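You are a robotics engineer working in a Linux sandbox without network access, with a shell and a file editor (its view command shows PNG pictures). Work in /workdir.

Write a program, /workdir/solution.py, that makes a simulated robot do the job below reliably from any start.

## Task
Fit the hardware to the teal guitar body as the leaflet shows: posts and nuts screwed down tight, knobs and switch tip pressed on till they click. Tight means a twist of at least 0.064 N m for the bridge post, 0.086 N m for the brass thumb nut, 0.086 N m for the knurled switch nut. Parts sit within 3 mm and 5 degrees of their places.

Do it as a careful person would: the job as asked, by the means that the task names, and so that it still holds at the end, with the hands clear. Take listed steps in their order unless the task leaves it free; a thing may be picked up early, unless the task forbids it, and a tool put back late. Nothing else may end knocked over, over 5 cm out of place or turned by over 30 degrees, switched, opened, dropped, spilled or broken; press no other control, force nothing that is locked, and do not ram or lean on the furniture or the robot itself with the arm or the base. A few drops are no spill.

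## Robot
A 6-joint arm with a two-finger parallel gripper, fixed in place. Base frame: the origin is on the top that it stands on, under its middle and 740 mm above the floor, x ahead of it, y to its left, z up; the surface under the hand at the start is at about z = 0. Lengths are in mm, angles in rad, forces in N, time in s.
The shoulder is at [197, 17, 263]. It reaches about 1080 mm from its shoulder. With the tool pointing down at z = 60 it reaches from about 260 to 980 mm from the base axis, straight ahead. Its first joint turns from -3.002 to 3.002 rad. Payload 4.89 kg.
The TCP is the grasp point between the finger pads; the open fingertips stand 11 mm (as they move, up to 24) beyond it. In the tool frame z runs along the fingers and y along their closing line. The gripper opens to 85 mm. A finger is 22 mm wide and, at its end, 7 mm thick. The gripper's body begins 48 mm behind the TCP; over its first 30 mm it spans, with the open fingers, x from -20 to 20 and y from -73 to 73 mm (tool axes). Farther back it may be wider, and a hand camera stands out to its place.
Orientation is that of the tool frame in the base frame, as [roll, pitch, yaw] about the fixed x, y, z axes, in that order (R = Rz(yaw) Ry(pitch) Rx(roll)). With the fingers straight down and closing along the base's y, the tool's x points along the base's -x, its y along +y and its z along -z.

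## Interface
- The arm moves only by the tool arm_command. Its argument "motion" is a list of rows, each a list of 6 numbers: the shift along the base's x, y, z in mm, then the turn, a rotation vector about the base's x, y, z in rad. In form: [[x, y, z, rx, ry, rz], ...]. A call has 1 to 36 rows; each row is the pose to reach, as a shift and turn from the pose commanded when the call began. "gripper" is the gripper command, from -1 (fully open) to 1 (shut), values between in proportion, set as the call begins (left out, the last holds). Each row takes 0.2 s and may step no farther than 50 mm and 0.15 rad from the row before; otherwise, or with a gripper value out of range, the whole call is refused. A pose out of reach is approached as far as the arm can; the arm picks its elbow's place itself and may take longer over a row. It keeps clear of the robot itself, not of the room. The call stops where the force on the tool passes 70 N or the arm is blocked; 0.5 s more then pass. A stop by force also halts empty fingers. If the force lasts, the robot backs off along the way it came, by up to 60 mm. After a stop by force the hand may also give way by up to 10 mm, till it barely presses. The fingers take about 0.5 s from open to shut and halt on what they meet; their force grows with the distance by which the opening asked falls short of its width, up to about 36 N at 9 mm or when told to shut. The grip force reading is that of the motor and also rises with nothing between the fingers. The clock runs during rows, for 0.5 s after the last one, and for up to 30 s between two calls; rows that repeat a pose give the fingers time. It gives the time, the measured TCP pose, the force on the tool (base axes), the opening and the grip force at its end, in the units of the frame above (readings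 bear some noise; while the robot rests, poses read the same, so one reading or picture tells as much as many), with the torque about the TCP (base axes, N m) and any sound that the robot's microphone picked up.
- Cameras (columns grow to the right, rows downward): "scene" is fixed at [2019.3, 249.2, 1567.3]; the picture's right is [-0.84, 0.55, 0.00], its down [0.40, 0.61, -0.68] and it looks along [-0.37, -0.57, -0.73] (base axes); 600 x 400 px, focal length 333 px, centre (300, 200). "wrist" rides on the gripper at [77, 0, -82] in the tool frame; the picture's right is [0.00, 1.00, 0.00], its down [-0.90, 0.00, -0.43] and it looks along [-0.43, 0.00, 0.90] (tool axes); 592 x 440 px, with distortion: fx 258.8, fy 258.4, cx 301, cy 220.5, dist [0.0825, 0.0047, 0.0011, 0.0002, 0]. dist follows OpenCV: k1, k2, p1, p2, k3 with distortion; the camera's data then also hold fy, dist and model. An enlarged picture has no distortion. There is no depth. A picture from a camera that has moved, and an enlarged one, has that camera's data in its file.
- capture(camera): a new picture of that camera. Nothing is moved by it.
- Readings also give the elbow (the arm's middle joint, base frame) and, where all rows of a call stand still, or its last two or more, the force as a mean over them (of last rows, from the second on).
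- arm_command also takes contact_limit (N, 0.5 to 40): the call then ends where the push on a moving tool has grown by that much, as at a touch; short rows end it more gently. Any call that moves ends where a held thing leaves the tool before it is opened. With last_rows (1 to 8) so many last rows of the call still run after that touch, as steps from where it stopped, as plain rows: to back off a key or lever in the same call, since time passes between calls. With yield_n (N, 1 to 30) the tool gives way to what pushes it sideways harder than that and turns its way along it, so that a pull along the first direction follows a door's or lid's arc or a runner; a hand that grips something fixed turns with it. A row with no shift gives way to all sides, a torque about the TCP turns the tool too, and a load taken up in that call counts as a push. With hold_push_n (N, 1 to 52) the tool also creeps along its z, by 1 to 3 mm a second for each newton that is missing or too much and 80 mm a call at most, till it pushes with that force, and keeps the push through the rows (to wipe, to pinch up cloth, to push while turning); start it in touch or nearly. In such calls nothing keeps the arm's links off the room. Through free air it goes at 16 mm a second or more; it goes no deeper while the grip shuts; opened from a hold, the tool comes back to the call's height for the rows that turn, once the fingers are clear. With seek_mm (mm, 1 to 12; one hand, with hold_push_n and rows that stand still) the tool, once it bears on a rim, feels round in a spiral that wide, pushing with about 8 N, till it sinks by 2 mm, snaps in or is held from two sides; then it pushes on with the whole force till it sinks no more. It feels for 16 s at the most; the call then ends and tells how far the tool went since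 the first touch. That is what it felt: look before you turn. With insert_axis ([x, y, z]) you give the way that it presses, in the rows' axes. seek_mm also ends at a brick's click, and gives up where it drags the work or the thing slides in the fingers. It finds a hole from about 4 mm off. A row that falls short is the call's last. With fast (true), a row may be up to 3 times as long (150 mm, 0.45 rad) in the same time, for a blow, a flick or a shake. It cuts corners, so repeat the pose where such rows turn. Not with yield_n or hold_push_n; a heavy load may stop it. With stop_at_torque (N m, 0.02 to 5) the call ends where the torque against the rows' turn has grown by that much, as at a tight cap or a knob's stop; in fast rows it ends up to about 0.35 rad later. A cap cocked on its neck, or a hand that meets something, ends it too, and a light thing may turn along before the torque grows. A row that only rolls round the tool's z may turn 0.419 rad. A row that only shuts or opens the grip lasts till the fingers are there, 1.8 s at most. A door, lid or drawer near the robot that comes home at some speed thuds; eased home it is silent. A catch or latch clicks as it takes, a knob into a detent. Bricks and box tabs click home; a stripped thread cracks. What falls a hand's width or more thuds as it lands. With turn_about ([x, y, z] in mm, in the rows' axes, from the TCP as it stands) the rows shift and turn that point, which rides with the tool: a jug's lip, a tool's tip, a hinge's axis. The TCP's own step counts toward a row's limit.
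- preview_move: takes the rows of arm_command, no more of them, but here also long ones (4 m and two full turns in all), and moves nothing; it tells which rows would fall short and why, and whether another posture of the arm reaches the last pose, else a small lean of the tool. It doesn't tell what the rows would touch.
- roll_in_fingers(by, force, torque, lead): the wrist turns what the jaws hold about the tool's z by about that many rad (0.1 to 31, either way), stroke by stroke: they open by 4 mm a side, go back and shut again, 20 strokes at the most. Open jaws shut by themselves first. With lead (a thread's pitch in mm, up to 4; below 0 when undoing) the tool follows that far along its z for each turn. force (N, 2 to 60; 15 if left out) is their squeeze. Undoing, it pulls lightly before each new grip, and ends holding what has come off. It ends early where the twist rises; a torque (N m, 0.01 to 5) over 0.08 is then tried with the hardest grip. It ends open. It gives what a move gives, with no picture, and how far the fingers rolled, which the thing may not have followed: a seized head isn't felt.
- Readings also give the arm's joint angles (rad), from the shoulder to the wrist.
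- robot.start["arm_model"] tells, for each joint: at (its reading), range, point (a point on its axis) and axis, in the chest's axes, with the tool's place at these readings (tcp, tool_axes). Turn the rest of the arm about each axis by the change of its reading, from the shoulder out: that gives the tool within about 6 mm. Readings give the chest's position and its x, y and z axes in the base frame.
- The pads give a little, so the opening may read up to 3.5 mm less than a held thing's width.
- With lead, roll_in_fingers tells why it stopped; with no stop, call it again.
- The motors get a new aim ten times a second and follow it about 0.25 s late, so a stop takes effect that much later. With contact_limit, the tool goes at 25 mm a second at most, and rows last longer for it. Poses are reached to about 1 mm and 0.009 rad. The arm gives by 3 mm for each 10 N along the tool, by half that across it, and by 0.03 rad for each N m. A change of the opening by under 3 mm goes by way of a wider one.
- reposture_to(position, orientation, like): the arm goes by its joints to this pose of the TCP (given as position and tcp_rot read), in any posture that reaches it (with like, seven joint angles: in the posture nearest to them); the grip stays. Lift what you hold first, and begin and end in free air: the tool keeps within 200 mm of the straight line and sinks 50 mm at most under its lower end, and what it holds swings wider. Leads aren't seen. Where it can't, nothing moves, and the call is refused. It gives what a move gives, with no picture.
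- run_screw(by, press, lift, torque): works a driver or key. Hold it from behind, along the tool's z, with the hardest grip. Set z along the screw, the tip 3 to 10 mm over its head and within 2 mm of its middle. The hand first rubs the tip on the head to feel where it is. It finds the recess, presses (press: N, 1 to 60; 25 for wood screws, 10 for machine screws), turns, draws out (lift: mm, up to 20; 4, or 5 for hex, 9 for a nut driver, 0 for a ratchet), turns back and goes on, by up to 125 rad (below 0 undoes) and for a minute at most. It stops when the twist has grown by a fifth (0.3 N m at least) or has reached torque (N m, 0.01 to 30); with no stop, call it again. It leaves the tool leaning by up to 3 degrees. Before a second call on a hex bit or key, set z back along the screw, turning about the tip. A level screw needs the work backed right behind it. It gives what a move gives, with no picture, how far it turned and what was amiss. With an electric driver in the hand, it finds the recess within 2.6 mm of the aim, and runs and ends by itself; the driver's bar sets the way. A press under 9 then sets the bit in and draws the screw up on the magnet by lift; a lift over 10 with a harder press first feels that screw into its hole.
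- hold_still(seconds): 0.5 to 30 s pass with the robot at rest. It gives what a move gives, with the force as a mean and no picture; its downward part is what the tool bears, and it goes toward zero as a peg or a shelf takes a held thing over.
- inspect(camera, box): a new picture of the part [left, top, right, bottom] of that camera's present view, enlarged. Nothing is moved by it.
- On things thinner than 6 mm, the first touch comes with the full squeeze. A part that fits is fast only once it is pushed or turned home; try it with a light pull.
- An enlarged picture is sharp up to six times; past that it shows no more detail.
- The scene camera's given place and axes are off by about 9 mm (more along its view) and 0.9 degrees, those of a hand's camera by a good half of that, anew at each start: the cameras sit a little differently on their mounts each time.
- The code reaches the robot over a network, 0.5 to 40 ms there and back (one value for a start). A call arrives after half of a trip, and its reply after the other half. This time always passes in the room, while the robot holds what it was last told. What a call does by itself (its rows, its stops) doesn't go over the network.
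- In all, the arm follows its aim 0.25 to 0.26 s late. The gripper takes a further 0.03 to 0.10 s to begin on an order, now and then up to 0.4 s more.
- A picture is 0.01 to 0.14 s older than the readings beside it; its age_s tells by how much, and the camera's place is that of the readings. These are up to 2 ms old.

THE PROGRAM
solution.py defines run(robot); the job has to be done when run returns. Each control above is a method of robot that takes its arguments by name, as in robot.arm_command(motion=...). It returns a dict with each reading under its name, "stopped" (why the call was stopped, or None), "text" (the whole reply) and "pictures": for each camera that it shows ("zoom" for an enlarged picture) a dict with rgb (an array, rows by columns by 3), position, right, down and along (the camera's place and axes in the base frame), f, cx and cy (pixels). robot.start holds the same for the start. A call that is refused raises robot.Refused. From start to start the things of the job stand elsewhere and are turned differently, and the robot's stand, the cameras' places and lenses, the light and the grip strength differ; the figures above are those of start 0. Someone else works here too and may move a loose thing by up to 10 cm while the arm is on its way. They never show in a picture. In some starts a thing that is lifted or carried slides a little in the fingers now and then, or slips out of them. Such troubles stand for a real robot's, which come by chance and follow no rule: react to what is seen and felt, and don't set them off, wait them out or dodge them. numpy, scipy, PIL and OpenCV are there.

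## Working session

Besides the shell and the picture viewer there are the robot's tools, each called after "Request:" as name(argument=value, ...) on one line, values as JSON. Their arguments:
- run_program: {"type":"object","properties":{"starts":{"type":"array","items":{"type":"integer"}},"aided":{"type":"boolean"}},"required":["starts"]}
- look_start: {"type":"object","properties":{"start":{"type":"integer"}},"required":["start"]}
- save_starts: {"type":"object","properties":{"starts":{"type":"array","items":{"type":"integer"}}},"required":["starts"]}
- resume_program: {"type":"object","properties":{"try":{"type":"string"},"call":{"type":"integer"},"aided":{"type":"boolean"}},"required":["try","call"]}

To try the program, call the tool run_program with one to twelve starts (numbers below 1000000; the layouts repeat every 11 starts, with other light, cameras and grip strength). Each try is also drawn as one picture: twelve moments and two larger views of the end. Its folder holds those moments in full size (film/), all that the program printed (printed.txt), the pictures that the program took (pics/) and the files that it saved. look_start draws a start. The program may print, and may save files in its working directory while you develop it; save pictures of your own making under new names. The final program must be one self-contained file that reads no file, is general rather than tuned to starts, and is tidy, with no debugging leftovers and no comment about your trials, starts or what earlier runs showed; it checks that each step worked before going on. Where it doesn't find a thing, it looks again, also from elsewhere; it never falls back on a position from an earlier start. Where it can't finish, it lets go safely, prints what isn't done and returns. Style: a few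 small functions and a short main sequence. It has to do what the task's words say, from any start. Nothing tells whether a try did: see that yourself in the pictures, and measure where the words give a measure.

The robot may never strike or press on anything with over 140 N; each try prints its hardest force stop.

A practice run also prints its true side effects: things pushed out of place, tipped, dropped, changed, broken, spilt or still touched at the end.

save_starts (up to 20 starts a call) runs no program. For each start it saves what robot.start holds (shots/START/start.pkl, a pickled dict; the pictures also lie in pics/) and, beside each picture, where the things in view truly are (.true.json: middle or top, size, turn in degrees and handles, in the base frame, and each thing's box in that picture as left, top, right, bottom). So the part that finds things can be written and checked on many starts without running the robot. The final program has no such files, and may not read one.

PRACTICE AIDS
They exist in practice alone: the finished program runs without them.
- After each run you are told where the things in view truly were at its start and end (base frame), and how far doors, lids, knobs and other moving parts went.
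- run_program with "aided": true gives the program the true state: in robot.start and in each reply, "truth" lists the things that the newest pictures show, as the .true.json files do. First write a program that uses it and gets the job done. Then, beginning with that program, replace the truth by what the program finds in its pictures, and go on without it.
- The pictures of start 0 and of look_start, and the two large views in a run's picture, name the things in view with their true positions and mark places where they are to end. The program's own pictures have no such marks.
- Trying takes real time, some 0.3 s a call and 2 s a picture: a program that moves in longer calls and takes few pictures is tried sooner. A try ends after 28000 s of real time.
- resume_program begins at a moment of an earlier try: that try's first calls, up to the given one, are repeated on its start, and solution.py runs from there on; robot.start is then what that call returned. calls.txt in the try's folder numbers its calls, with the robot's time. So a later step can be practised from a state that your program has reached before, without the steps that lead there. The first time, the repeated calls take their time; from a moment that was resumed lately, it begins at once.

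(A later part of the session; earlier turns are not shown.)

View /workdir/v/a.png

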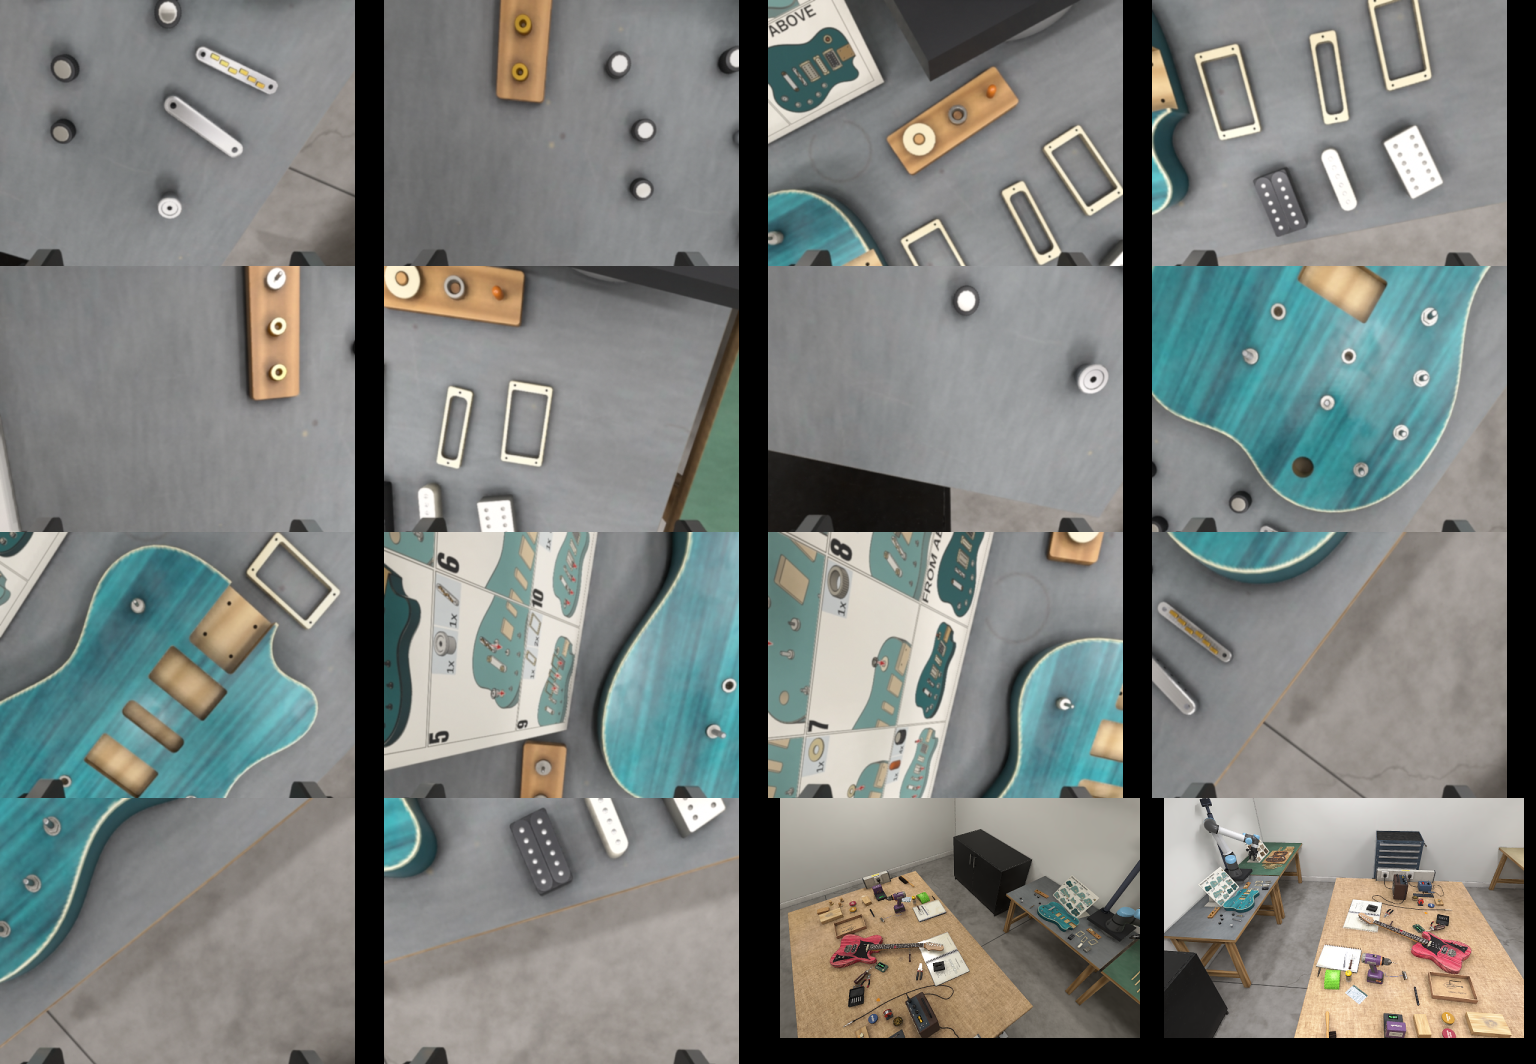

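```bash
cd /workdir && ls && wc -l src/*.py && cat src/a_shapes.py
```

```text
build.py
cal0.pkl
cal0.py
cal1.pkl
cal1.py
d8.py
det.pkl
det.py
det2.py
det3.py
devlib.py
dv.sh
e1.py
e2.py
e3.py
fb.py
hook.py
lg.py
m2.py
m3.py
m4.py
m5.py
meas.py
mont.py
o1.txt
o2.txt
ortho.py
ov.py
ov2.py
pics
pp.sh
runs
shots
show.py
solution.py
src
start0
tr.py
truth.pkl
v
vw.py
  193 src/a_shapes.py
  148 src/b_vision.py
  146 src/c_arm.py
   57 src/d_body.py
  103 src/e_bench.py
   70 src/f_pick.py
  169 src/g_place.py
  886 total
"""Fit the hardware to the teal guitar body, in the order of the leaflet.

Every thing is known by its edges. The hand camera is calibrated on the body, the loose parts are
looked for around it, and each part is measured before it is gripped, in the fingers and on its seat.
Lengths are in mm, angles in rad, poses are 4 x 4 matrices. The hand's frame has its origin at the TCP,
z up along the fingers, y along their closing line and the camera on its -x side.
"""
from collections import Counter
from dataclasses import dataclass
from itertools import product

import cv2
import numpy as np
from numpy.linalg import inv, norm
from scipy.optimize import least_squares
from scipy.spatial.transform import Rotation

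X, Y, Z, ROLL, PITCH, YAW = range(6)
FLAT = (X, Y, YAW)


class Trouble(Exception):
    """A step did not work."""


# ---------------------------------------------------------------- geometry

def frame(at=(0, 0, 0), yaw=0.0, tilt=0.0):
    pose = np.eye(4)
    pose[:3, :3] = Rotation.from_euler("ZY", [yaw, tilt]).as_matrix()
    pose[:3, 3] = at
    return pose


def nudge(change):
    """The pose of a shift and a rotation vector."""
    pose = frame(change[:3])
    pose[:3, :3] = Rotation.from_rotvec(change[3:]).as_matrix()
    return pose


def change_of(pose):
    return np.r_[pose[:3, 3], Rotation.from_matrix(pose[:3, :3]).as_rotvec()]


def carry(pose, points):
    return np.asarray(points) @ pose[:3, :3].T + pose[:3, 3]


def raised(pose, by):
    return frame((0, 0, by)) @ pose


def yaw_of(pose):
    return np.arctan2(-pose[0, 1], pose[1, 1])


def tilt_of(pose):
    return np.arctan2(-pose[2, 0], pose[2, 2])


def wrap(angle, period=2 * np.pi):
    return (angle + period / 2) % period - period / 2


# ---------------------------------------------------------------- the things

# An edge point is a row: place, outward normal, and when it shows. A RIM always shows, a FOOT
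# where its wall faces the camera, and SKIN where the line of sight grazes it.
RIM, FOOT, SKIN = range(3)


def trace(corners, z, shows=RIM):
    """Edge points spread evenly along a closed level polygon that runs anticlockwise."""
    corners = np.vstack([corners, corners[:1]])
    run = np.r_[0, np.cumsum(norm(np.diff(corners, axis=0), axis=1))]
    count = int(np.clip(run[-1], 24, 300))
    steps = (np.arange(count) + 0.5) * run[-1] / count
    xy = np.c_[np.interp(steps, run, corners[:, 0]), np.interp(steps, run, corners[:, 1])]
    ahead = np.roll(xy, -1, axis=0) - np.roll(xy, 1, axis=0)
    normal = ahead[:, ::-1] * (1, -1) / norm(ahead, axis=1, keepdims=True)
    return np.c_[xy, np.full(count, z), normal, np.zeros(count), np.full(count, shows)]


def slab(half_x, half_y, corner, z, at=(0, 0), shows=RIM):
    turn = (np.arange(96) + 0.5) * np.pi / 48
    way = np.c_[np.cos(turn), np.sin(turn)]
    return trace(way * corner + np.sign(way) * (half_x - corner, half_y - corner) + at, z, shows)


def circle(radius, z, at=(0, 0), shows=RIM):
    return slab(radius, radius, radius, z, at, shows)


def dome(radius, z):
    """The skin of an upright cylinder that ends in a half ball about height z."""
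    turn, rise = (a.ravel() for a in np.meshgrid(np.radians(np.arange(0, 360, 2)), np.radians(np.arange(0, 90, 3))))
    ball = np.c_[np.cos(turn) * np.cos(rise), np.sin(turn) * np.cos(rise), np.sin(rise)]
    walls = [np.c_[ball[:180] * radius + (0, 0, h), ball[:180]] for h in np.arange(1, z, 1.0)]
    skin = np.vstack([np.c_[ball * radius + (0, 0, z), ball]] + walls)
    return np.c_[skin, np.full(len(skin), SKIN)]


def poles(rows):
    return [circle(2.35, 22, (x, y)) for x in range(-25, 26, 10) for y in rows]


@dataclass(eq=False)
class Kind:
    """A kind of thing. Its frame stands in the middle of its underside, x along its length."""
    name: str
    size: tuple             # length, width, height
    face: float             # height of the face by which it is recognised
    edges: np.ndarray
    paint: np.ndarray       # points that have its hue
    hue: str = "plain"
    grip: float = 0.0       # height of the fingertips when they hold it
    rest: float = 0.0       # height at which it waits on its holder

    def __post_init__(self):
        self.round = self.size[0] == self.size[1]
        self.free = (X, Y) if self.round else FLAT
        bold = np.vstack([loop for loop in self.edges if self.round or len(loop) > 24])
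        bold = bold[(bold[:, 6] == RIM) & (abs(bold[:, 2] - self.face) < 2.5)]
        self.sketch = bold if len(bold) else circle(self.size[0] / 2, self.face)
        self.edges, self.paint = np.vstack(self.edges), self.paint[:, :3]
        length, width, height = self.size
        rim = slab(length / 2, width / 2, width / 2 if self.round else 1, 0)[::2, :3]
        self.hull = np.vstack([rim, rim + (0, 0, height)])


POST = Kind("bridge post", (18, 18, 30), 18, [circle(8.4, 18), circle(1.1, 30), circle(8.9, 12.3, shows=FOOT)],
            circle(5.5, 18), grip=13, rest=4)
THUMB_NUT = Kind("brass thumb nut", (16, 16, 10), 10, [circle(7.3, 10), circle(3.75, 10), circle(7.9, 0.5, shows=FOOT)],
                 circle(5.5, 10), "brass", grip=2, rest=16)
TAILPIECE = Kind("tailpiece", (101, 19, 12), 11.5,
                 [slab(49.8, 8.8, 8.8, 11.2), circle(3.43, 12, (-41, 0)), circle(3.43, 12, (41, 0))],
                 slab(30, 4, 1, 12), grip=2.5)
BRIDGE = Kind("saddle bridge", (88, 13, 12.5), 9.3,
              [slab(43.3, 6.3, 6.3, 9.2), circle(2.42, 9.4, (-37, 0)), circle(2.42, 9.4, (37, 0))],
              slab(41, 5, 5, 9.3), grip=2)
JACK_CUP = Kind("jack cup", (29, 29, 25.4), 25, [circle(3.25, 24.2), circle(9, 24.2), circle(9.95, 25.4),
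                                                 circle(13.45, 25.4), circle(14.4, 24.4, shows=FOOT)],
                circle(6, 24), grip=15.5)
DISC = Kind("switch disc", (33, 33, 2), 2, [circle(16.4, 2), circle(6.45, 2)], circle(11, 2), grip=-6, rest=20)
SWITCH_NUT = Kind("switch nut", (20, 20, 8), 8, [circle(9.3, 8), circle(6.75, 8), circle(9.9, 0.4, shows=FOOT)],
                  circle(8, 8), grip=0.7, rest=12)
TIP = Kind("switch tip", (9, 9, 17), 12.5, [dome(4.5, 12.5), circle(4.3, 0.3, shows=FOOT)],
           circle(2, 14), "orange", grip=4, rest=12)
KNOB = Kind("control knob", (24, 24, 16), 16, [circle(7.73, 16.1), circle(11.75, 0.4, shows=FOOT)],
            circle(9.3, 14), grip=4)
SILVER_PICKUP = Kind("silver pickup", (70, 38, 22), 21.5, [slab(34.4, 18.4, 2.5, 21)] + poles((-9.4, 9.4)),
                     slab(30, 14.5, 1, 21.5), grip=11.5)
BLACK_PICKUP = Kind("black pickup", (70, 38, 22), 21.5, [slab(34.7, 18.8, 2.9, 20.1)] + poles((-9.4, 9.4)),
                    slab(30, 14.5, 1, 21.5), grip=11.5)
SLIM_PICKUP = Kind("slim white pickup", (70, 18, 22), 21.5, [slab(34.65, 8.7, 7.9, 21.5)] + poles((0,)),
                   slab(28, 5, 1, 21.5), grip=11.5)
WIDE_RING = Kind("wide pickup ring", (88, 46, 7), 7, [slab(43.6, 22.9, 2.9, 7), slab(35.6, 19.6, 3.1, 7)]
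                 + [circle(1.3, 7, at) for at in product((-40, 40), (-17, 17))], slab(38, 21.2, 1, 7), grip=1.5)
SLIM_RING = Kind("slim pickup ring", (88, 26, 7), 7, [slab(43.6, 12.95, 2.9, 7), slab(35.6, 9.65, 6.1, 7)]
                 + [circle(1.3, 7, (x, 0)) for x in (-40, 40)], slab(38, 11.2, 1, 7), grip=1.5)
POST_HOLDER = Kind("post holder", (176, 48, 16), 16, [slab(87.5, 23.5, 4, 15.7)], slab(80, 18, 2, 16), "wood")
SWITCH_HOLDER = Kind("switch parts holder", (140, 48, 12), 12, [slab(69.5, 23.5, 4, 11.7)], slab(64, 20, 2, 12), "wood")
HOLDERS = [POST_HOLDER, SWITCH_HOLDER]

# The body's frame stands on the table under the middle of the two bushings, x toward the neck.
TOP = 42.0
BUSHINGS = [(0, 37), (0, -37)]
STUDS = [(-46, 41), (-46, -41)]
POTS = [(-86, -104), (-34, -118), (18, -106), (65, -82)]
JACK, SWITCH = (-114, -52), (186, 80)
CAVITIES = [(50, 0), (105, 0), (160, 0)]
OUTLINE = np.array([
    (-130, -118), (-114, -134), (-104, -140), (-82, -151), (-57, -156), (-22, -156), (2, -152), (32, -140),
    (80, -113), (106, -104), (120, -104), (136, -106), (186, -124), (199, -125), (212, -122), (224, -113),
    (230, -101), (231, -93), (225, -62), (228, -52), (231, -46), (241, -36), (254, -29), (254, 35), (253, 54),
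    (248, 74), (243, 87), (234, 100), (218, 113), (197, 120), (176, 120), (124, 105), (102, 104), (80, 109),
    (16, 140), (-24, 151), (-55, 151), (-74, 148), (-94, 140), (-109, 130), (-116, 124), (-126, 110), (-130, 98),
    (-132, 78), (-126, 46), (-124, 23), (-132, 2), (-151, -35), (-154, -47), (-154, -73), (-144, -99)], float)
MARKS = {
    **{at: np.vstack([circle(6.4, 44, at), circle(4.26, 44, at)]) for at in BUSHINGS},
    **{at: np.vstack([circle(6.38, 45.9, at), circle(2, 64, at)]) for at in STUDS},
    **{at: np.vstack([circle(7.3, 42.55, at), circle(2, 56.2, at)]) for at in POTS},
    JACK: circle(11.2, TOP, JACK),
    SWITCH: np.vstack([circle(5, 52, SWITCH), circle(1.1, 68.7, SWITCH), circle(6, 51, SWITCH, FOOT)]),
    CAVITIES[0]: slab(19.55, 35.55, 3.2, TOP, CAVITIES[0]),
    CAVITIES[1]: slab(9.55, 35.55, 6.2, TOP, CAVITIES[1]),
    CAVITIES[2]: slab(19.55, 35.55, 3.2, TOP, CAVITIES[2]),
}
BODY = Kind("guitar body", (410, 309, TOP), TOP, [trace(OUTLINE, TOP)] + [MARKS[at][::2] for at in CAVITIES + [JACK]],
            trace(0.85 * OUTLINE, TOP), "teal")
```

```bash
cd /workdir && cat src/b_vision.py src/c_arm.py
```

```text
# ---------------------------------------------------------------- seeing

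class Shot:
    """A picture without distortion, and the pose of the camera that took it."""

    def __init__(self, picture, pose):
        self.rgb = cv2.GaussianBlur(picture["rgb"].astype(np.float32), (0, 0), 0.7)
        self.f, self.centre = picture["f"], np.array([picture["cx"], picture["cy"]])
        self.pose = pose
        self.clear = np.pad(np.ones(np.array(self.rgb.shape[:2]) - 8, np.uint8), 4)
        some = self.rgb[::4, ::4].reshape(-1, 3)
        pale = some[(np.ptp(some, axis=1) < 0.25 * some.max(axis=1)) & (some.max(axis=1) > 40)]
        self.grey = np.median(pale, axis=0) if len(pale) > 100 else np.full(3, 128.0)

    def pixels(self, points):
        seen = (points - self.pose[:3, 3]) @ self.pose[:3, :3]
        return seen[..., :2] / np.maximum(seen[..., 2:], 1.0) * self.f + self.centre

    def hide(self, points):
        """Leave out what lies behind a convex thing."""
        cv2.fillConvexPoly(self.clear, cv2.convexHull(self.pixels(points).clip(-9999, 9999).astype(np.int32)), 0)

    def covers(self, pixels):
        column, row = np.moveaxis(np.clip(pixels, 0, np.array(self.clear.shape[::-1]) - 1).astype(int), -1, 0)
        return self.clear[row, column] > 0

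    def sample(self, pixels):
        return cv2.remap(self.rgb, pixels.astype(np.float32), None, cv2.INTER_CUBIC, borderMode=cv2.BORDER_REPLICATE)


def showing(edges, pose, shot):
    """The edge points that the camera can see, and the direction of the edge at each."""
    sight = carry(inv(pose), shot.pose[:3, 3]) - edges[:, :3]
    sight /= norm(sight, axis=1, keepdims=True)
    facing, shows = (sight * edges[:, 3:6]).sum(axis=1), edges[:, 6]
    along = np.cross(edges[:, 3:6], np.where(shows[:, None] == SKIN, sight, (0, 0, 1)))
    keep = (shows == RIM) | (shows == FOOT) & (facing > 0.05) | (shows == SKIN) & (abs(facing) < 0.012)
    return edges[keep, :3], along[keep]


def edge_gaps(shot, points, along, window):
    """For each point: its normal in the picture, and how far along it, in pixels, the nearest strong edge
    lies (NaN for none). Also the pixels to a mm."""
    at = shot.pixels(points)
    normal = (shot.pixels(points + 0.01 * along) - at)[:, ::-1] * (1, -1)
    normal /= norm(normal, axis=1, keepdims=True) + 1e-12
    scale = shot.f / np.median((points - shot.pose[:3, 3]) @ shot.pose[:3, 2])
    reach = max(window * scale, 1.5)
    steps = np.arange(-np.ceil(reach) - 1, np.ceil(reach) + 1.1, 0.5)
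    sideways = normal[:, None, ::-1] * (1, -1)
    line = at[:, None] + steps[:, None] * normal[:, None]
    profile = sum(shot.sample(line + k * sideways) for k in (-1, 0, 1)) / 3
    slope, steps = norm(profile[:, 2:] - profile[:, :-2], axis=2), steps[1:-1]
    before, peak, after = slope[:, :-2], slope[:, 1:-1], slope[:, 2:]
    merit = peak * (peak >= before) * (peak > after) * np.exp(-0.5 * (steps[1:-1] / reach) ** 2)
    best = np.arange(len(at)), merit.argmax(axis=1)
    bend = np.minimum(before[best] - 2 * peak[best] + after[best], -1e-6)
    gap = steps[1:-1][best[1]] + 0.25 * (before[best] - after[best]) / bend
    return normal, np.where((merit[best] > 2.5) & shot.covers(at), gap, np.nan), scale


def fit(shot, edges, pose, free=FLAT, window=1.5, trust=3.0):
    """Move the pose along its free axes till the edges lie on those of the picture, which may be up to
    `window` mm off. Where the picture leaves it open, the pose stays within about `trust` mm of the guess.
    Returns the pose and the share of the edge points that the picture bears out."""
    unit = np.array([1, 1, 1, 0.03, 0.03, 0.03])[:, None] * np.eye(6)
    axes, moved = unit[list(free)], np.zeros(len(free))
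    for reach in [*np.geomspace(window, 0.3, 6), 0.3, 0.3]:
        points, along = showing(edges, pose, shot)
        normal, gap, scale = edge_gaps(shot, carry(pose, points), along @ pose[:3, :3].T, reach)
        good = np.isfinite(gap)
        if good.sum() < 8:
            return pose, 0.0
        points, normal, gap = points[good], normal[good], gap[good]
        here = shot.pixels(carry(pose, points))
        slopes = np.array([((shot.pixels(carry(pose @ nudge(0.01 * axis), points)) - here) * normal).sum(axis=1)
                           for axis in axes]).T / 0.01
        step, hold = np.zeros(len(free)), (2 / trust) ** 2
        for _ in range(6):
            weight = 1 / (1 + ((gap - slopes @ step) / max(0.3 * reach * scale, 0.5)) ** 2)
            step = np.linalg.solve(slopes.T * weight @ slopes + hold * np.eye(len(free)),
                                   slopes.T @ (weight * gap) - hold * moved)
        pose, moved = pose @ nudge(step @ axes), moved + step
    return pose, support(shot, edges, pose)


def support(shot, edges, pose):
    """The share of the edges in view that the picture bears out. Ends count as much as sides."""
    points, along = showing(edges, pose, shot)
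    points, is_end = carry(pose, points), abs(along[:, 1]) > abs(along[:, 0])
    _, gap, scale = edge_gaps(shot, points, along @ pose[:3, :3].T, 0.8)
    inside, met = shot.covers(shot.pixels(points)), abs(gap) < max(0.25 * scale, 0.8)
    return np.mean([met[group].sum() / max(inside[group].sum(), min(0.4 * group.sum(), 50), 1) for group in (is_end, ~is_end)])


def grain(image):
    """The direction of the edges in an image, with the angle doubled and the strength capped."""
    across, down = cv2.Sobel(image, -1, 1, 0, scale=1 / 8), cv2.Sobel(image, -1, 0, 1, scale=1 / 8)
    xx, yy, xy = ((a * b).sum(axis=2) for a, b in ((across, across), (down, down), (across, down)))
    return cv2.GaussianBlur(np.dstack([xx - yy, 2 * xy]) / (xx + yy + 30)[..., None], (0, 0), 0.8)


def search(shot, kind, guess, reach, yaws, step, count=1):
    """The best rough poses of a kind within `reach` of the guess, in its plane, turned by any of the yaws."""
    edges = kind.sketch
    radius = int(norm(edges[:, :2], axis=1).max() / step) + 2
    line = np.arange(-int(reach / step) - radius, int(reach / step) + radius + 1) * step
    plane = np.dstack([*np.meshgrid(line, line), np.full((len(line), len(line)), kind.face)])
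    pixels = shot.pixels(carry(guess, plane))
    picture = grain(shot.sample(pixels)) * shot.covers(pixels)[..., None].astype(np.float32)
    scores = []
    for yaw in yaws:
        spots = np.round(carry(frame(yaw=yaw), edges[:, :3])[:, :2] / step).astype(int) + radius
        double = 2 * (np.arctan2(edges[:, 4], edges[:, 3]) + yaw)
        stencil = np.zeros((2 * radius + 1, 2 * radius + 1, 2), np.float32)
        np.add.at(stencil, (spots[:, 1], spots[:, 0]), np.c_[np.cos(double), np.sin(double)] / len(edges))
        scores.append(cv2.matchTemplate(picture, stencil, cv2.TM_CCORR))
    best, turn = np.max(scores, axis=0), np.argmax(scores, axis=0)
    found = []
    for _ in range(count):
        row, column = np.unravel_index(best.argmax(), best.shape)
        shift = line[column + radius], line[row + radius], 0
        found.append((guess @ frame(shift, yaws[turn[row, column]]), float(best[row, column])))
        cv2.circle(best, (int(column), int(row)), int(0.6 * kind.size[1] / step), -1, -1)
    return found


def colours(shot, pose, points):
    """The colours at points of a thing, as shares of the picture's grey."""
    return shot.sample(shot.pixels(carry(pose, points))[None])[0].clip(1) / shot.grey


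def hues(rgb):
    red, green, blue = rgb.T
    return np.select([red < 0.75 * green, red > 1.7 * green, green > 1.75 * blue, red > 1.5 * blue],
                     ["teal", "orange", "brass", "wood"], "plain")


def painted(shot, kind, pose):
    """The share of a thing at this pose that has the kind's hue. A black pickup's poles outshine its face."""
    paint = colours(shot, pose, kind.paint)
    if kind in (SILVER_PICKUP, BLACK_PICKUP):
        shine = colours(shot, pose, [pole[:, :3].mean(axis=0) for pole in poles((-9.4, 9.4))])
        if (np.median(shine) > 1.15 * np.median(paint)) != (kind is BLACK_PICKUP):
            return 0.0
    return np.mean(hues(paint) == kind.hue)


# ---------------------------------------------------------------- moving

TOOL = np.diag([-1.0, 1.0, -1.0, 1.0])      # the tool's axes in the hand's frame
CRUISE = 150.0                              # a height of the TCP at which hand and load clear everything


def finger_reach(width):
    """How far the fingertips stand beyond the TCP at an opening."""
    return np.sqrt(57.15 ** 2 - (width / 2 - 6) ** 2) - 32.85


def hand_hull(width):
    """Points on the outside of each finger and of each finger's links, at an opening."""
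    finger = [(0, 0), (3.5, 0), (7, 0), (7, 8), (13, 9), (13, 20), (13, 33), (0, 38)]
    links = [(0, 38), (13, 33), (36, 40), (45, 65), (0, 65)]
    return [np.array([(x, side * (width / 2 + out), z - finger_reach(width))
                      for x in np.linspace(-half, half, 5) for out, z in profile])
            for side in (-1, 1) for profile, half in ((finger, 11), (links, 19))]


class Arm:
    """The robot in terms of hand poses.

    Its joints move in notches of most of a mm. So `aim`, the pose that it is told to hold, is averaged over
    the readings after short moves, while `pose` is where the hand is."""

    def __init__(self, robot):
        self.robot, self.sounds = robot, []
        self.note(robot.start)
        self.lens = robot.start["pictures"]["wrist"]
        camera = frame(self.lens["position"])
        camera[:3, :3] = Rotation.from_matrix(np.c_[self.lens["right"], self.lens["down"], self.lens["along"]]).as_matrix()
        self.mount = inv(self.pose) @ camera
        self.axis = np.array(robot.start["arm_model"]["point"][0][:2]) + robot.start["chest position"][:2]

    def note(self, reply):
        self.pose = frame(reply["position"])
        self.pose[:3, :3] = Rotation.from_euler("xyz", reply["tcp_rot"]).as_matrix() @ TOOL[:3, :3]
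        self.aim, self.readings = self.pose, 1
        self.width, self.stopped, self.text = reply["grip_width"], reply.get("stopped"), reply["text"]
        self.force = np.array(reply.get("mean force", reply["ft_force"]))
        self.reply = reply  # dev

    def command(self, poses, **options):
        short, readings = norm(poses[-1][:3, 3] - self.aim[:3, 3]) < 20, self.readings
        self.note(self.robot.arm_command(motion=self.rows(poses), **options))
        miss = change_of(inv(poses[-1]) @ self.pose)
        if short and not self.stopped and norm(miss[:3]) < 2.5:
            self.readings = min(readings + 1, 4)
            self.aim = poses[-1] @ nudge(miss / self.readings)

    def rows(self, poses):
        turns = [Rotation.from_matrix(pose[:3, :3] @ self.aim[:3, :3].T).as_rotvec() for pose in poses]
        return [np.r_[pose[:3, 3] - self.aim[:3, 3], turn].tolist() for pose, turn in zip(poses, turns)]

    def bearing(self, point):
        return np.arctan2(point[1] - self.axis[1], point[0] - self.axis[0])

    def polar(self, pose):
        """Bearing, radius, height, yaw from the bearing (within the last joint's range) and tilt."""
        bearing, radius = self.bearing(pose[:3, 3]), norm(pose[:2, 3] - self.axis)
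        lag = np.arcsin(133 / max(radius, 250))
        return np.array([bearing, radius, pose[2, 3], wrap(yaw_of(pose) - bearing + lag) - lag, tilt_of(pose)])

    def path(self, poses, step=40.0):
        """Poses in short steps through the given ones, swinging round the robot's axis."""
        between, last = [], self.aim
        for pose in poses:
            start, change = self.polar(last), self.polar(pose) - self.polar(last)
            way = np.hypot(change[0] * max(start[1], start[1] + change[1]), norm(change[1:3]))
            count = int(max(way / step, np.hypot(change[0] + change[3], change[4]) / 0.12)) + 1
            for share in np.arange(1, count) / count:
                bearing, radius, z, yaw, tilt = start + share * change
                at = self.axis + radius * np.array([np.cos(bearing), np.sin(bearing)])
                between.append(frame((*at, z), bearing + yaw, tilt))
            between.append(pose)
            last = pose
        return between

    def route(self, goal):
        """The way to a pose, over everything that lies between."""
        height = max(CRUISE, min(self.aim[2, 3], goal[2, 3]))
        return [raised(pose, height - pose[2, 3]) for pose in (self.aim, goal) if pose[2, 3] < height - 2] + [goal]

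    def reaches(self, poses):
        steps = self.path(poses)
        stride = len(steps) // 30 + 1
        chosen = [pose for k, pose in enumerate(steps) if k % stride == 0 or any(pose is goal for goal in poses)]
        try:
            return "short" not in self.robot.preview_move(motion=self.rows(chosen))["text"]
        except self.robot.Refused:
            return False

    def move(self, *poses, step=40.0):
        """Go through free air and come to rest."""
        steps = self.path(poses, step)
        while steps:
            some, steps = steps[:22], steps[22:]
            self.command(some + some[-1:] * 3)
            if self.stopped or "out of reach" in self.text:
                raise Trouble(f"a move ended early ({self.stopped or 'out of reach'})")

    def settle(self, goal, stops):
        """Come down to a pose with so many stops on the last mm, which average out the notches."""
        for k in reversed(range(stops)):
            self.move(raised(goal, 1.7 * k))

    def sink(self, goal, force, step):
        """Go down to a pose in steps of this length, or till the push has grown by the force.
        Returns how far above the pose the hand has ended."""
        steps = self.path([goal], max(step, norm(self.aim[:3, 3] - goal[:3, 3]) / 30))
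        self.command(steps + [goal] * 2, contact_limit=force)
        return self.pose[2, 3] - goal[2, 3]

    def lift(self, by, step=10.0):
        self.move(raised(self.aim, by), step=step)

    def grip(self, width):
        aim, readings = self.aim, self.readings
        self.command([aim] * 4, gripper=1 - 2 * min(width, 85) / 85)
        self.aim, self.readings = aim, readings

    def shoot(self, point, span):
        """An enlarged picture, `span` mm wide, about a point."""
        camera, lens = self.pose @ self.mount, self.lens
        seen = carry(inv(camera), point)
        ray = seen[:2] / seen[2]
        middle = np.array([lens["cx"], lens["cy"]]) + lens["f"] * ray * (1 + lens.get("dist", [0])[0] * ray @ ray)
        size = np.array(lens["rgb"].shape[1::-1], float)
        half = size / 2 * np.clip(span * lens["f"] / seen[2] / size[0], 1 / 6, 0.98)
        middle = np.clip(middle, half, size - half)
        box = np.r_[middle - half, middle + half].tolist()
        shot = Shot(self.robot.inspect(camera="wrist", box=box)["pictures"]["zoom"], camera)
        for points in hand_hull(self.width):
            shot.hide(carry(self.pose, points))
        return shot

    def look(self, point, distance, span, turn=0.0, tilts=(0.2, 0.5, -0.1, 0.8, -0.35)):
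        """A picture of a point from as nearly above as the arm allows; None where it is out of reach."""
        for tilt in tilts:
            pose = frame(point, self.bearing(point) + turn, tilt) @ frame(distance * np.array([-0.2, 0, 0.98]))
            way = self.route(pose @ frame(-self.mount[:3, 3]))
            if self.reaches(way):
                self.move(*way)
                return self.shoot(point, span)
        return None
```

```bash
cd /workdir && cat src/d_body.py src/e_bench.py
```

```text
# ---------------------------------------------------------------- the body and the camera's mount

def find_body(arm):
    """The rough pose of the body, from high views all round the robot."""
    arm.lift(420 - arm.pose[2, 3], 40)
    near = sorted(np.radians([-50, 25]), key=lambda bearing: abs(bearing - arm.bearing(arm.pose[:3, 3])))
    for bearing in [*near, *np.radians([-15, -80, 65, 100])]:
        spot = np.r_[arm.axis + 500 * np.array([np.cos(bearing), np.sin(bearing)]), TOP]
        shot = arm.look(spot, 480, 2000)
        if shot is None:
            continue
        for pose, score in search(shot, BODY, frame((*spot[:2], 0)), 330, np.radians(np.arange(0, 360, 2)), 4.0, 2):
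            if score > 0.42 and painted(shot, BODY, pose) > 0.7:
                return pose
    raise Trouble("the guitar body was not found")


def sight_body(shot, guess, edges):
    """The pose at which the body shows in a picture, though the camera's place may be well off."""
    turns = np.radians(np.arange(-4, 4.1, 1))
    rough = [search(shot, BODY, raised(guess, dz), 25, turns, 1.2)[0] for dz in (-12, -8, -4, 0, 4, 8, 12)]
    pose, _ = fit(shot, BODY.edges, max(rough, key=lambda found: found[1])[0], range(6), 3.0, 10.0)
    return fit(shot, edges, pose, range(6), 2.0, 10.0)


def calibrate(arm, body):
    """Find where the camera truly sits on the hand, from views of the body's marks at several turns and
    tilts of the hand. Returns the body's pose."""
    edges, views = np.vstack(list(MARKS.values())), []
    for turn, tilt in ((0, 0.2), (0, 0.8), (1.5, 0.7), (2.3, 0.0), (-1.5, 0.7), (-1.5, -0.15), (-2.9, 0.5), (0, -0.15)):
        shot = arm.look(carry(body, (15, -25, TOP)), 215, 270, turn, (tilt,))
        if shot is None:
            continue
        pose, share = sight_body(shot, body, edges)
        if share > 0.55:
            points = edges[shot.covers(shot.pixels(carry(pose, edges[:, :3]))), :3][::10]
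            views.append((shot, arm.pose, points, shot.pixels(carry(pose, points))))
            body = frame(pose[:3, 3], yaw_of(pose)) if len(views) == 1 else body
    if len(views) < 5:
        raise Trouble("the body's marks were not seen from enough sides")

    def unpack(change):
        return arm.mount @ nudge(change[:6]), body @ frame(change[6:9], change[9])

    def misses(change):
        mount, pose = unpack(change)
        for shot, hand, _, _ in views:
            shot.pose = hand @ mount
        return np.concatenate([shot.pixels(carry(pose, points)) - seen for shot, _, points, seen in views]).ravel()

    result = least_squares(misses, np.zeros(10), loss="soft_l1", x_scale="jac")
    if np.median(abs(result.fun)) > 1.0:
        raise Trouble("the views of the body do not agree")
    arm.mount, body = unpack(result.x)
    return body


# ---------------------------------------------------------------- what lies where

# Spots about the body at which parts are looked for, nearest first.
SPOTS = [(-290, -60), (-290, 150), (380, 100), (400, -80)]
FAR_SPOTS = [(-260, 300), (520, 30), (-430, 50), (-40, -40), (170, 20), (0, 200), (200, 200), (-150, -220), (100, -220),
             (330, -220), (560, 200), (-450, 250), (-450, -150), (600, -120)]


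@dataclass(eq=False)
class Thing:
    kind: Kind
    pose: np.ndarray
    merit: float = 0.0

    def gaps(self, points):
        """How far each of the points is from it."""
        local, (length, width, height) = carry(inv(self.pose), points), self.kind.size
        if self.kind is BODY:
            side = [-cv2.pointPolygonTest(OUTLINE.astype(np.float32), tuple(point), True) for point in local[:, :2]]
        elif self.kind.round:
            side = norm(local[:, :2], axis=1) - width / 2
        else:
            side = norm(np.maximum(abs(local[:, :2]) - (length / 2, width / 2), 0), axis=1)
        return np.hypot(np.maximum(side, 0), np.maximum(local[:, 2] - height, 0))

    def overlaps(self, other):
        if (self.kind in HOLDERS) != (other.kind in HOLDERS) and max(self.kind.rest, other.kind.rest) > 0:
            return False
        return any(a.gaps(carry(b.pose, b.kind.paint) * (1, 1, 0)).min() == 0 for a, b in ((self, other), (other, self)))

    def shows_in(self, shot):
        return shot.covers(shot.pixels(carry(self.pose, self.kind.paint))).all()


def recognise(shot, kind, middle, reach, level):
    """The things of a kind that may lie at a level within `reach` of a point."""
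    yaws = [0] if kind.round else np.radians(np.arange(0, 180, 4))
    step = 0.8 if kind.round else 1.7
    for pose, score in search(shot, kind, frame((*middle[:2], level)), reach, yaws, step, 6 if kind.round else 5):
        if score > 0.3 and Thing(kind, pose).shows_in(shot):
            pose, share = fit(shot, kind.edges, pose, kind.free, 2.5)
            if share > 0.6 and score + share > 1.25 and painted(shot, kind, pose) > 0.5:
                yield Thing(kind, pose, float(score + share))


class Bench:
    """The body, and the loose things as they were last seen."""

    def __init__(self, arm, body, kinds):
        self.arm, self.body = arm, body
        self.loose = Counter(kinds + HOLDERS)
        self.things = []
        self.marks = np.vstack(list(MARKS.values()))

    def scan(self, spot, levels):
        """Look at a spot about the body for kinds at their levels."""
        point = carry(self.body, (*spot, 10))
        shot = self.arm.look(point, 330, 390)
        if shot is None:
            return
        seen = self.things + [thing for kind, level in levels for thing in recognise(shot, kind, point, 220, level)]
        self.things = []
        for thing in sorted(seen, key=lambda thing: -thing.merit):
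            if len(self.all(thing.kind)) < self.loose[thing.kind] and not any(map(thing.overlaps, self.things)):
                self.things.append(thing)

    def all(self, kind):
        return [thing for thing in self.things if thing.kind is kind]

    def missing(self):
        return [kind for kind, count in self.loose.items() if len(self.all(kind)) < count]

    def survey(self):
        """Find all the loose things anew."""
        self.things = []
        for spot in SPOTS:
            self.scan(spot, [(kind, kind.rest) for kind in +self.loose])
        for spot in FAR_SPOTS:
            if self.missing():
                self.scan(spot, [(kind, level) for kind in self.missing() for level in {kind.rest, 0}])
        print('survey',[(t.kind.name,t.pose[:3,3].round(1).tolist(),round(t.merit,2)) for t in self.things])  # dev

    def room(self, thing, points):
        """How far the points are from everything but this thing and its holder."""
        others = [other for other in self.things if other is not thing and not (other.kind in HOLDERS and thing.kind.rest)]
        return min(other.gaps(points).min() for other in others + [Thing(BODY, self.body)])

    def mount(self, thing):
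        """Note a part, in the body's frame, as fitted: its edges replace the marks that it hides."""
        edges, turn = thing.kind.edges[thing.kind.edges[:, 6] == RIM], thing.pose[:3, :3]
        edges = np.c_[carry(thing.pose, edges[:, :3]), edges[:, 3:6] @ turn.T, edges[:, 6]]
        self.marks = np.vstack([self.marks[thing.gaps(self.marks[:, :3]) > 2], edges])
        self.loose[thing.kind] -= 1

    def relocate(self):
        """Find the body anew."""
        rough = find_body(self.arm)
        shot = self.arm.look(carry(rough, (30, -25, TOP)), 230, 300, tilts=(0.4, 0.2, 0.6))
        pose, share = fit(shot, self.marks, raised(rough, self.body[2, 3]), FLAT, 5.0, 10.0) if shot else (rough, 0)
        print('  relocate',pose[:3,3],np.degrees(yaw_of(pose)),share)  # dev
        if share < 0.5:
            raise Trouble("the body's marks were not seen")
        self.body = pose
```

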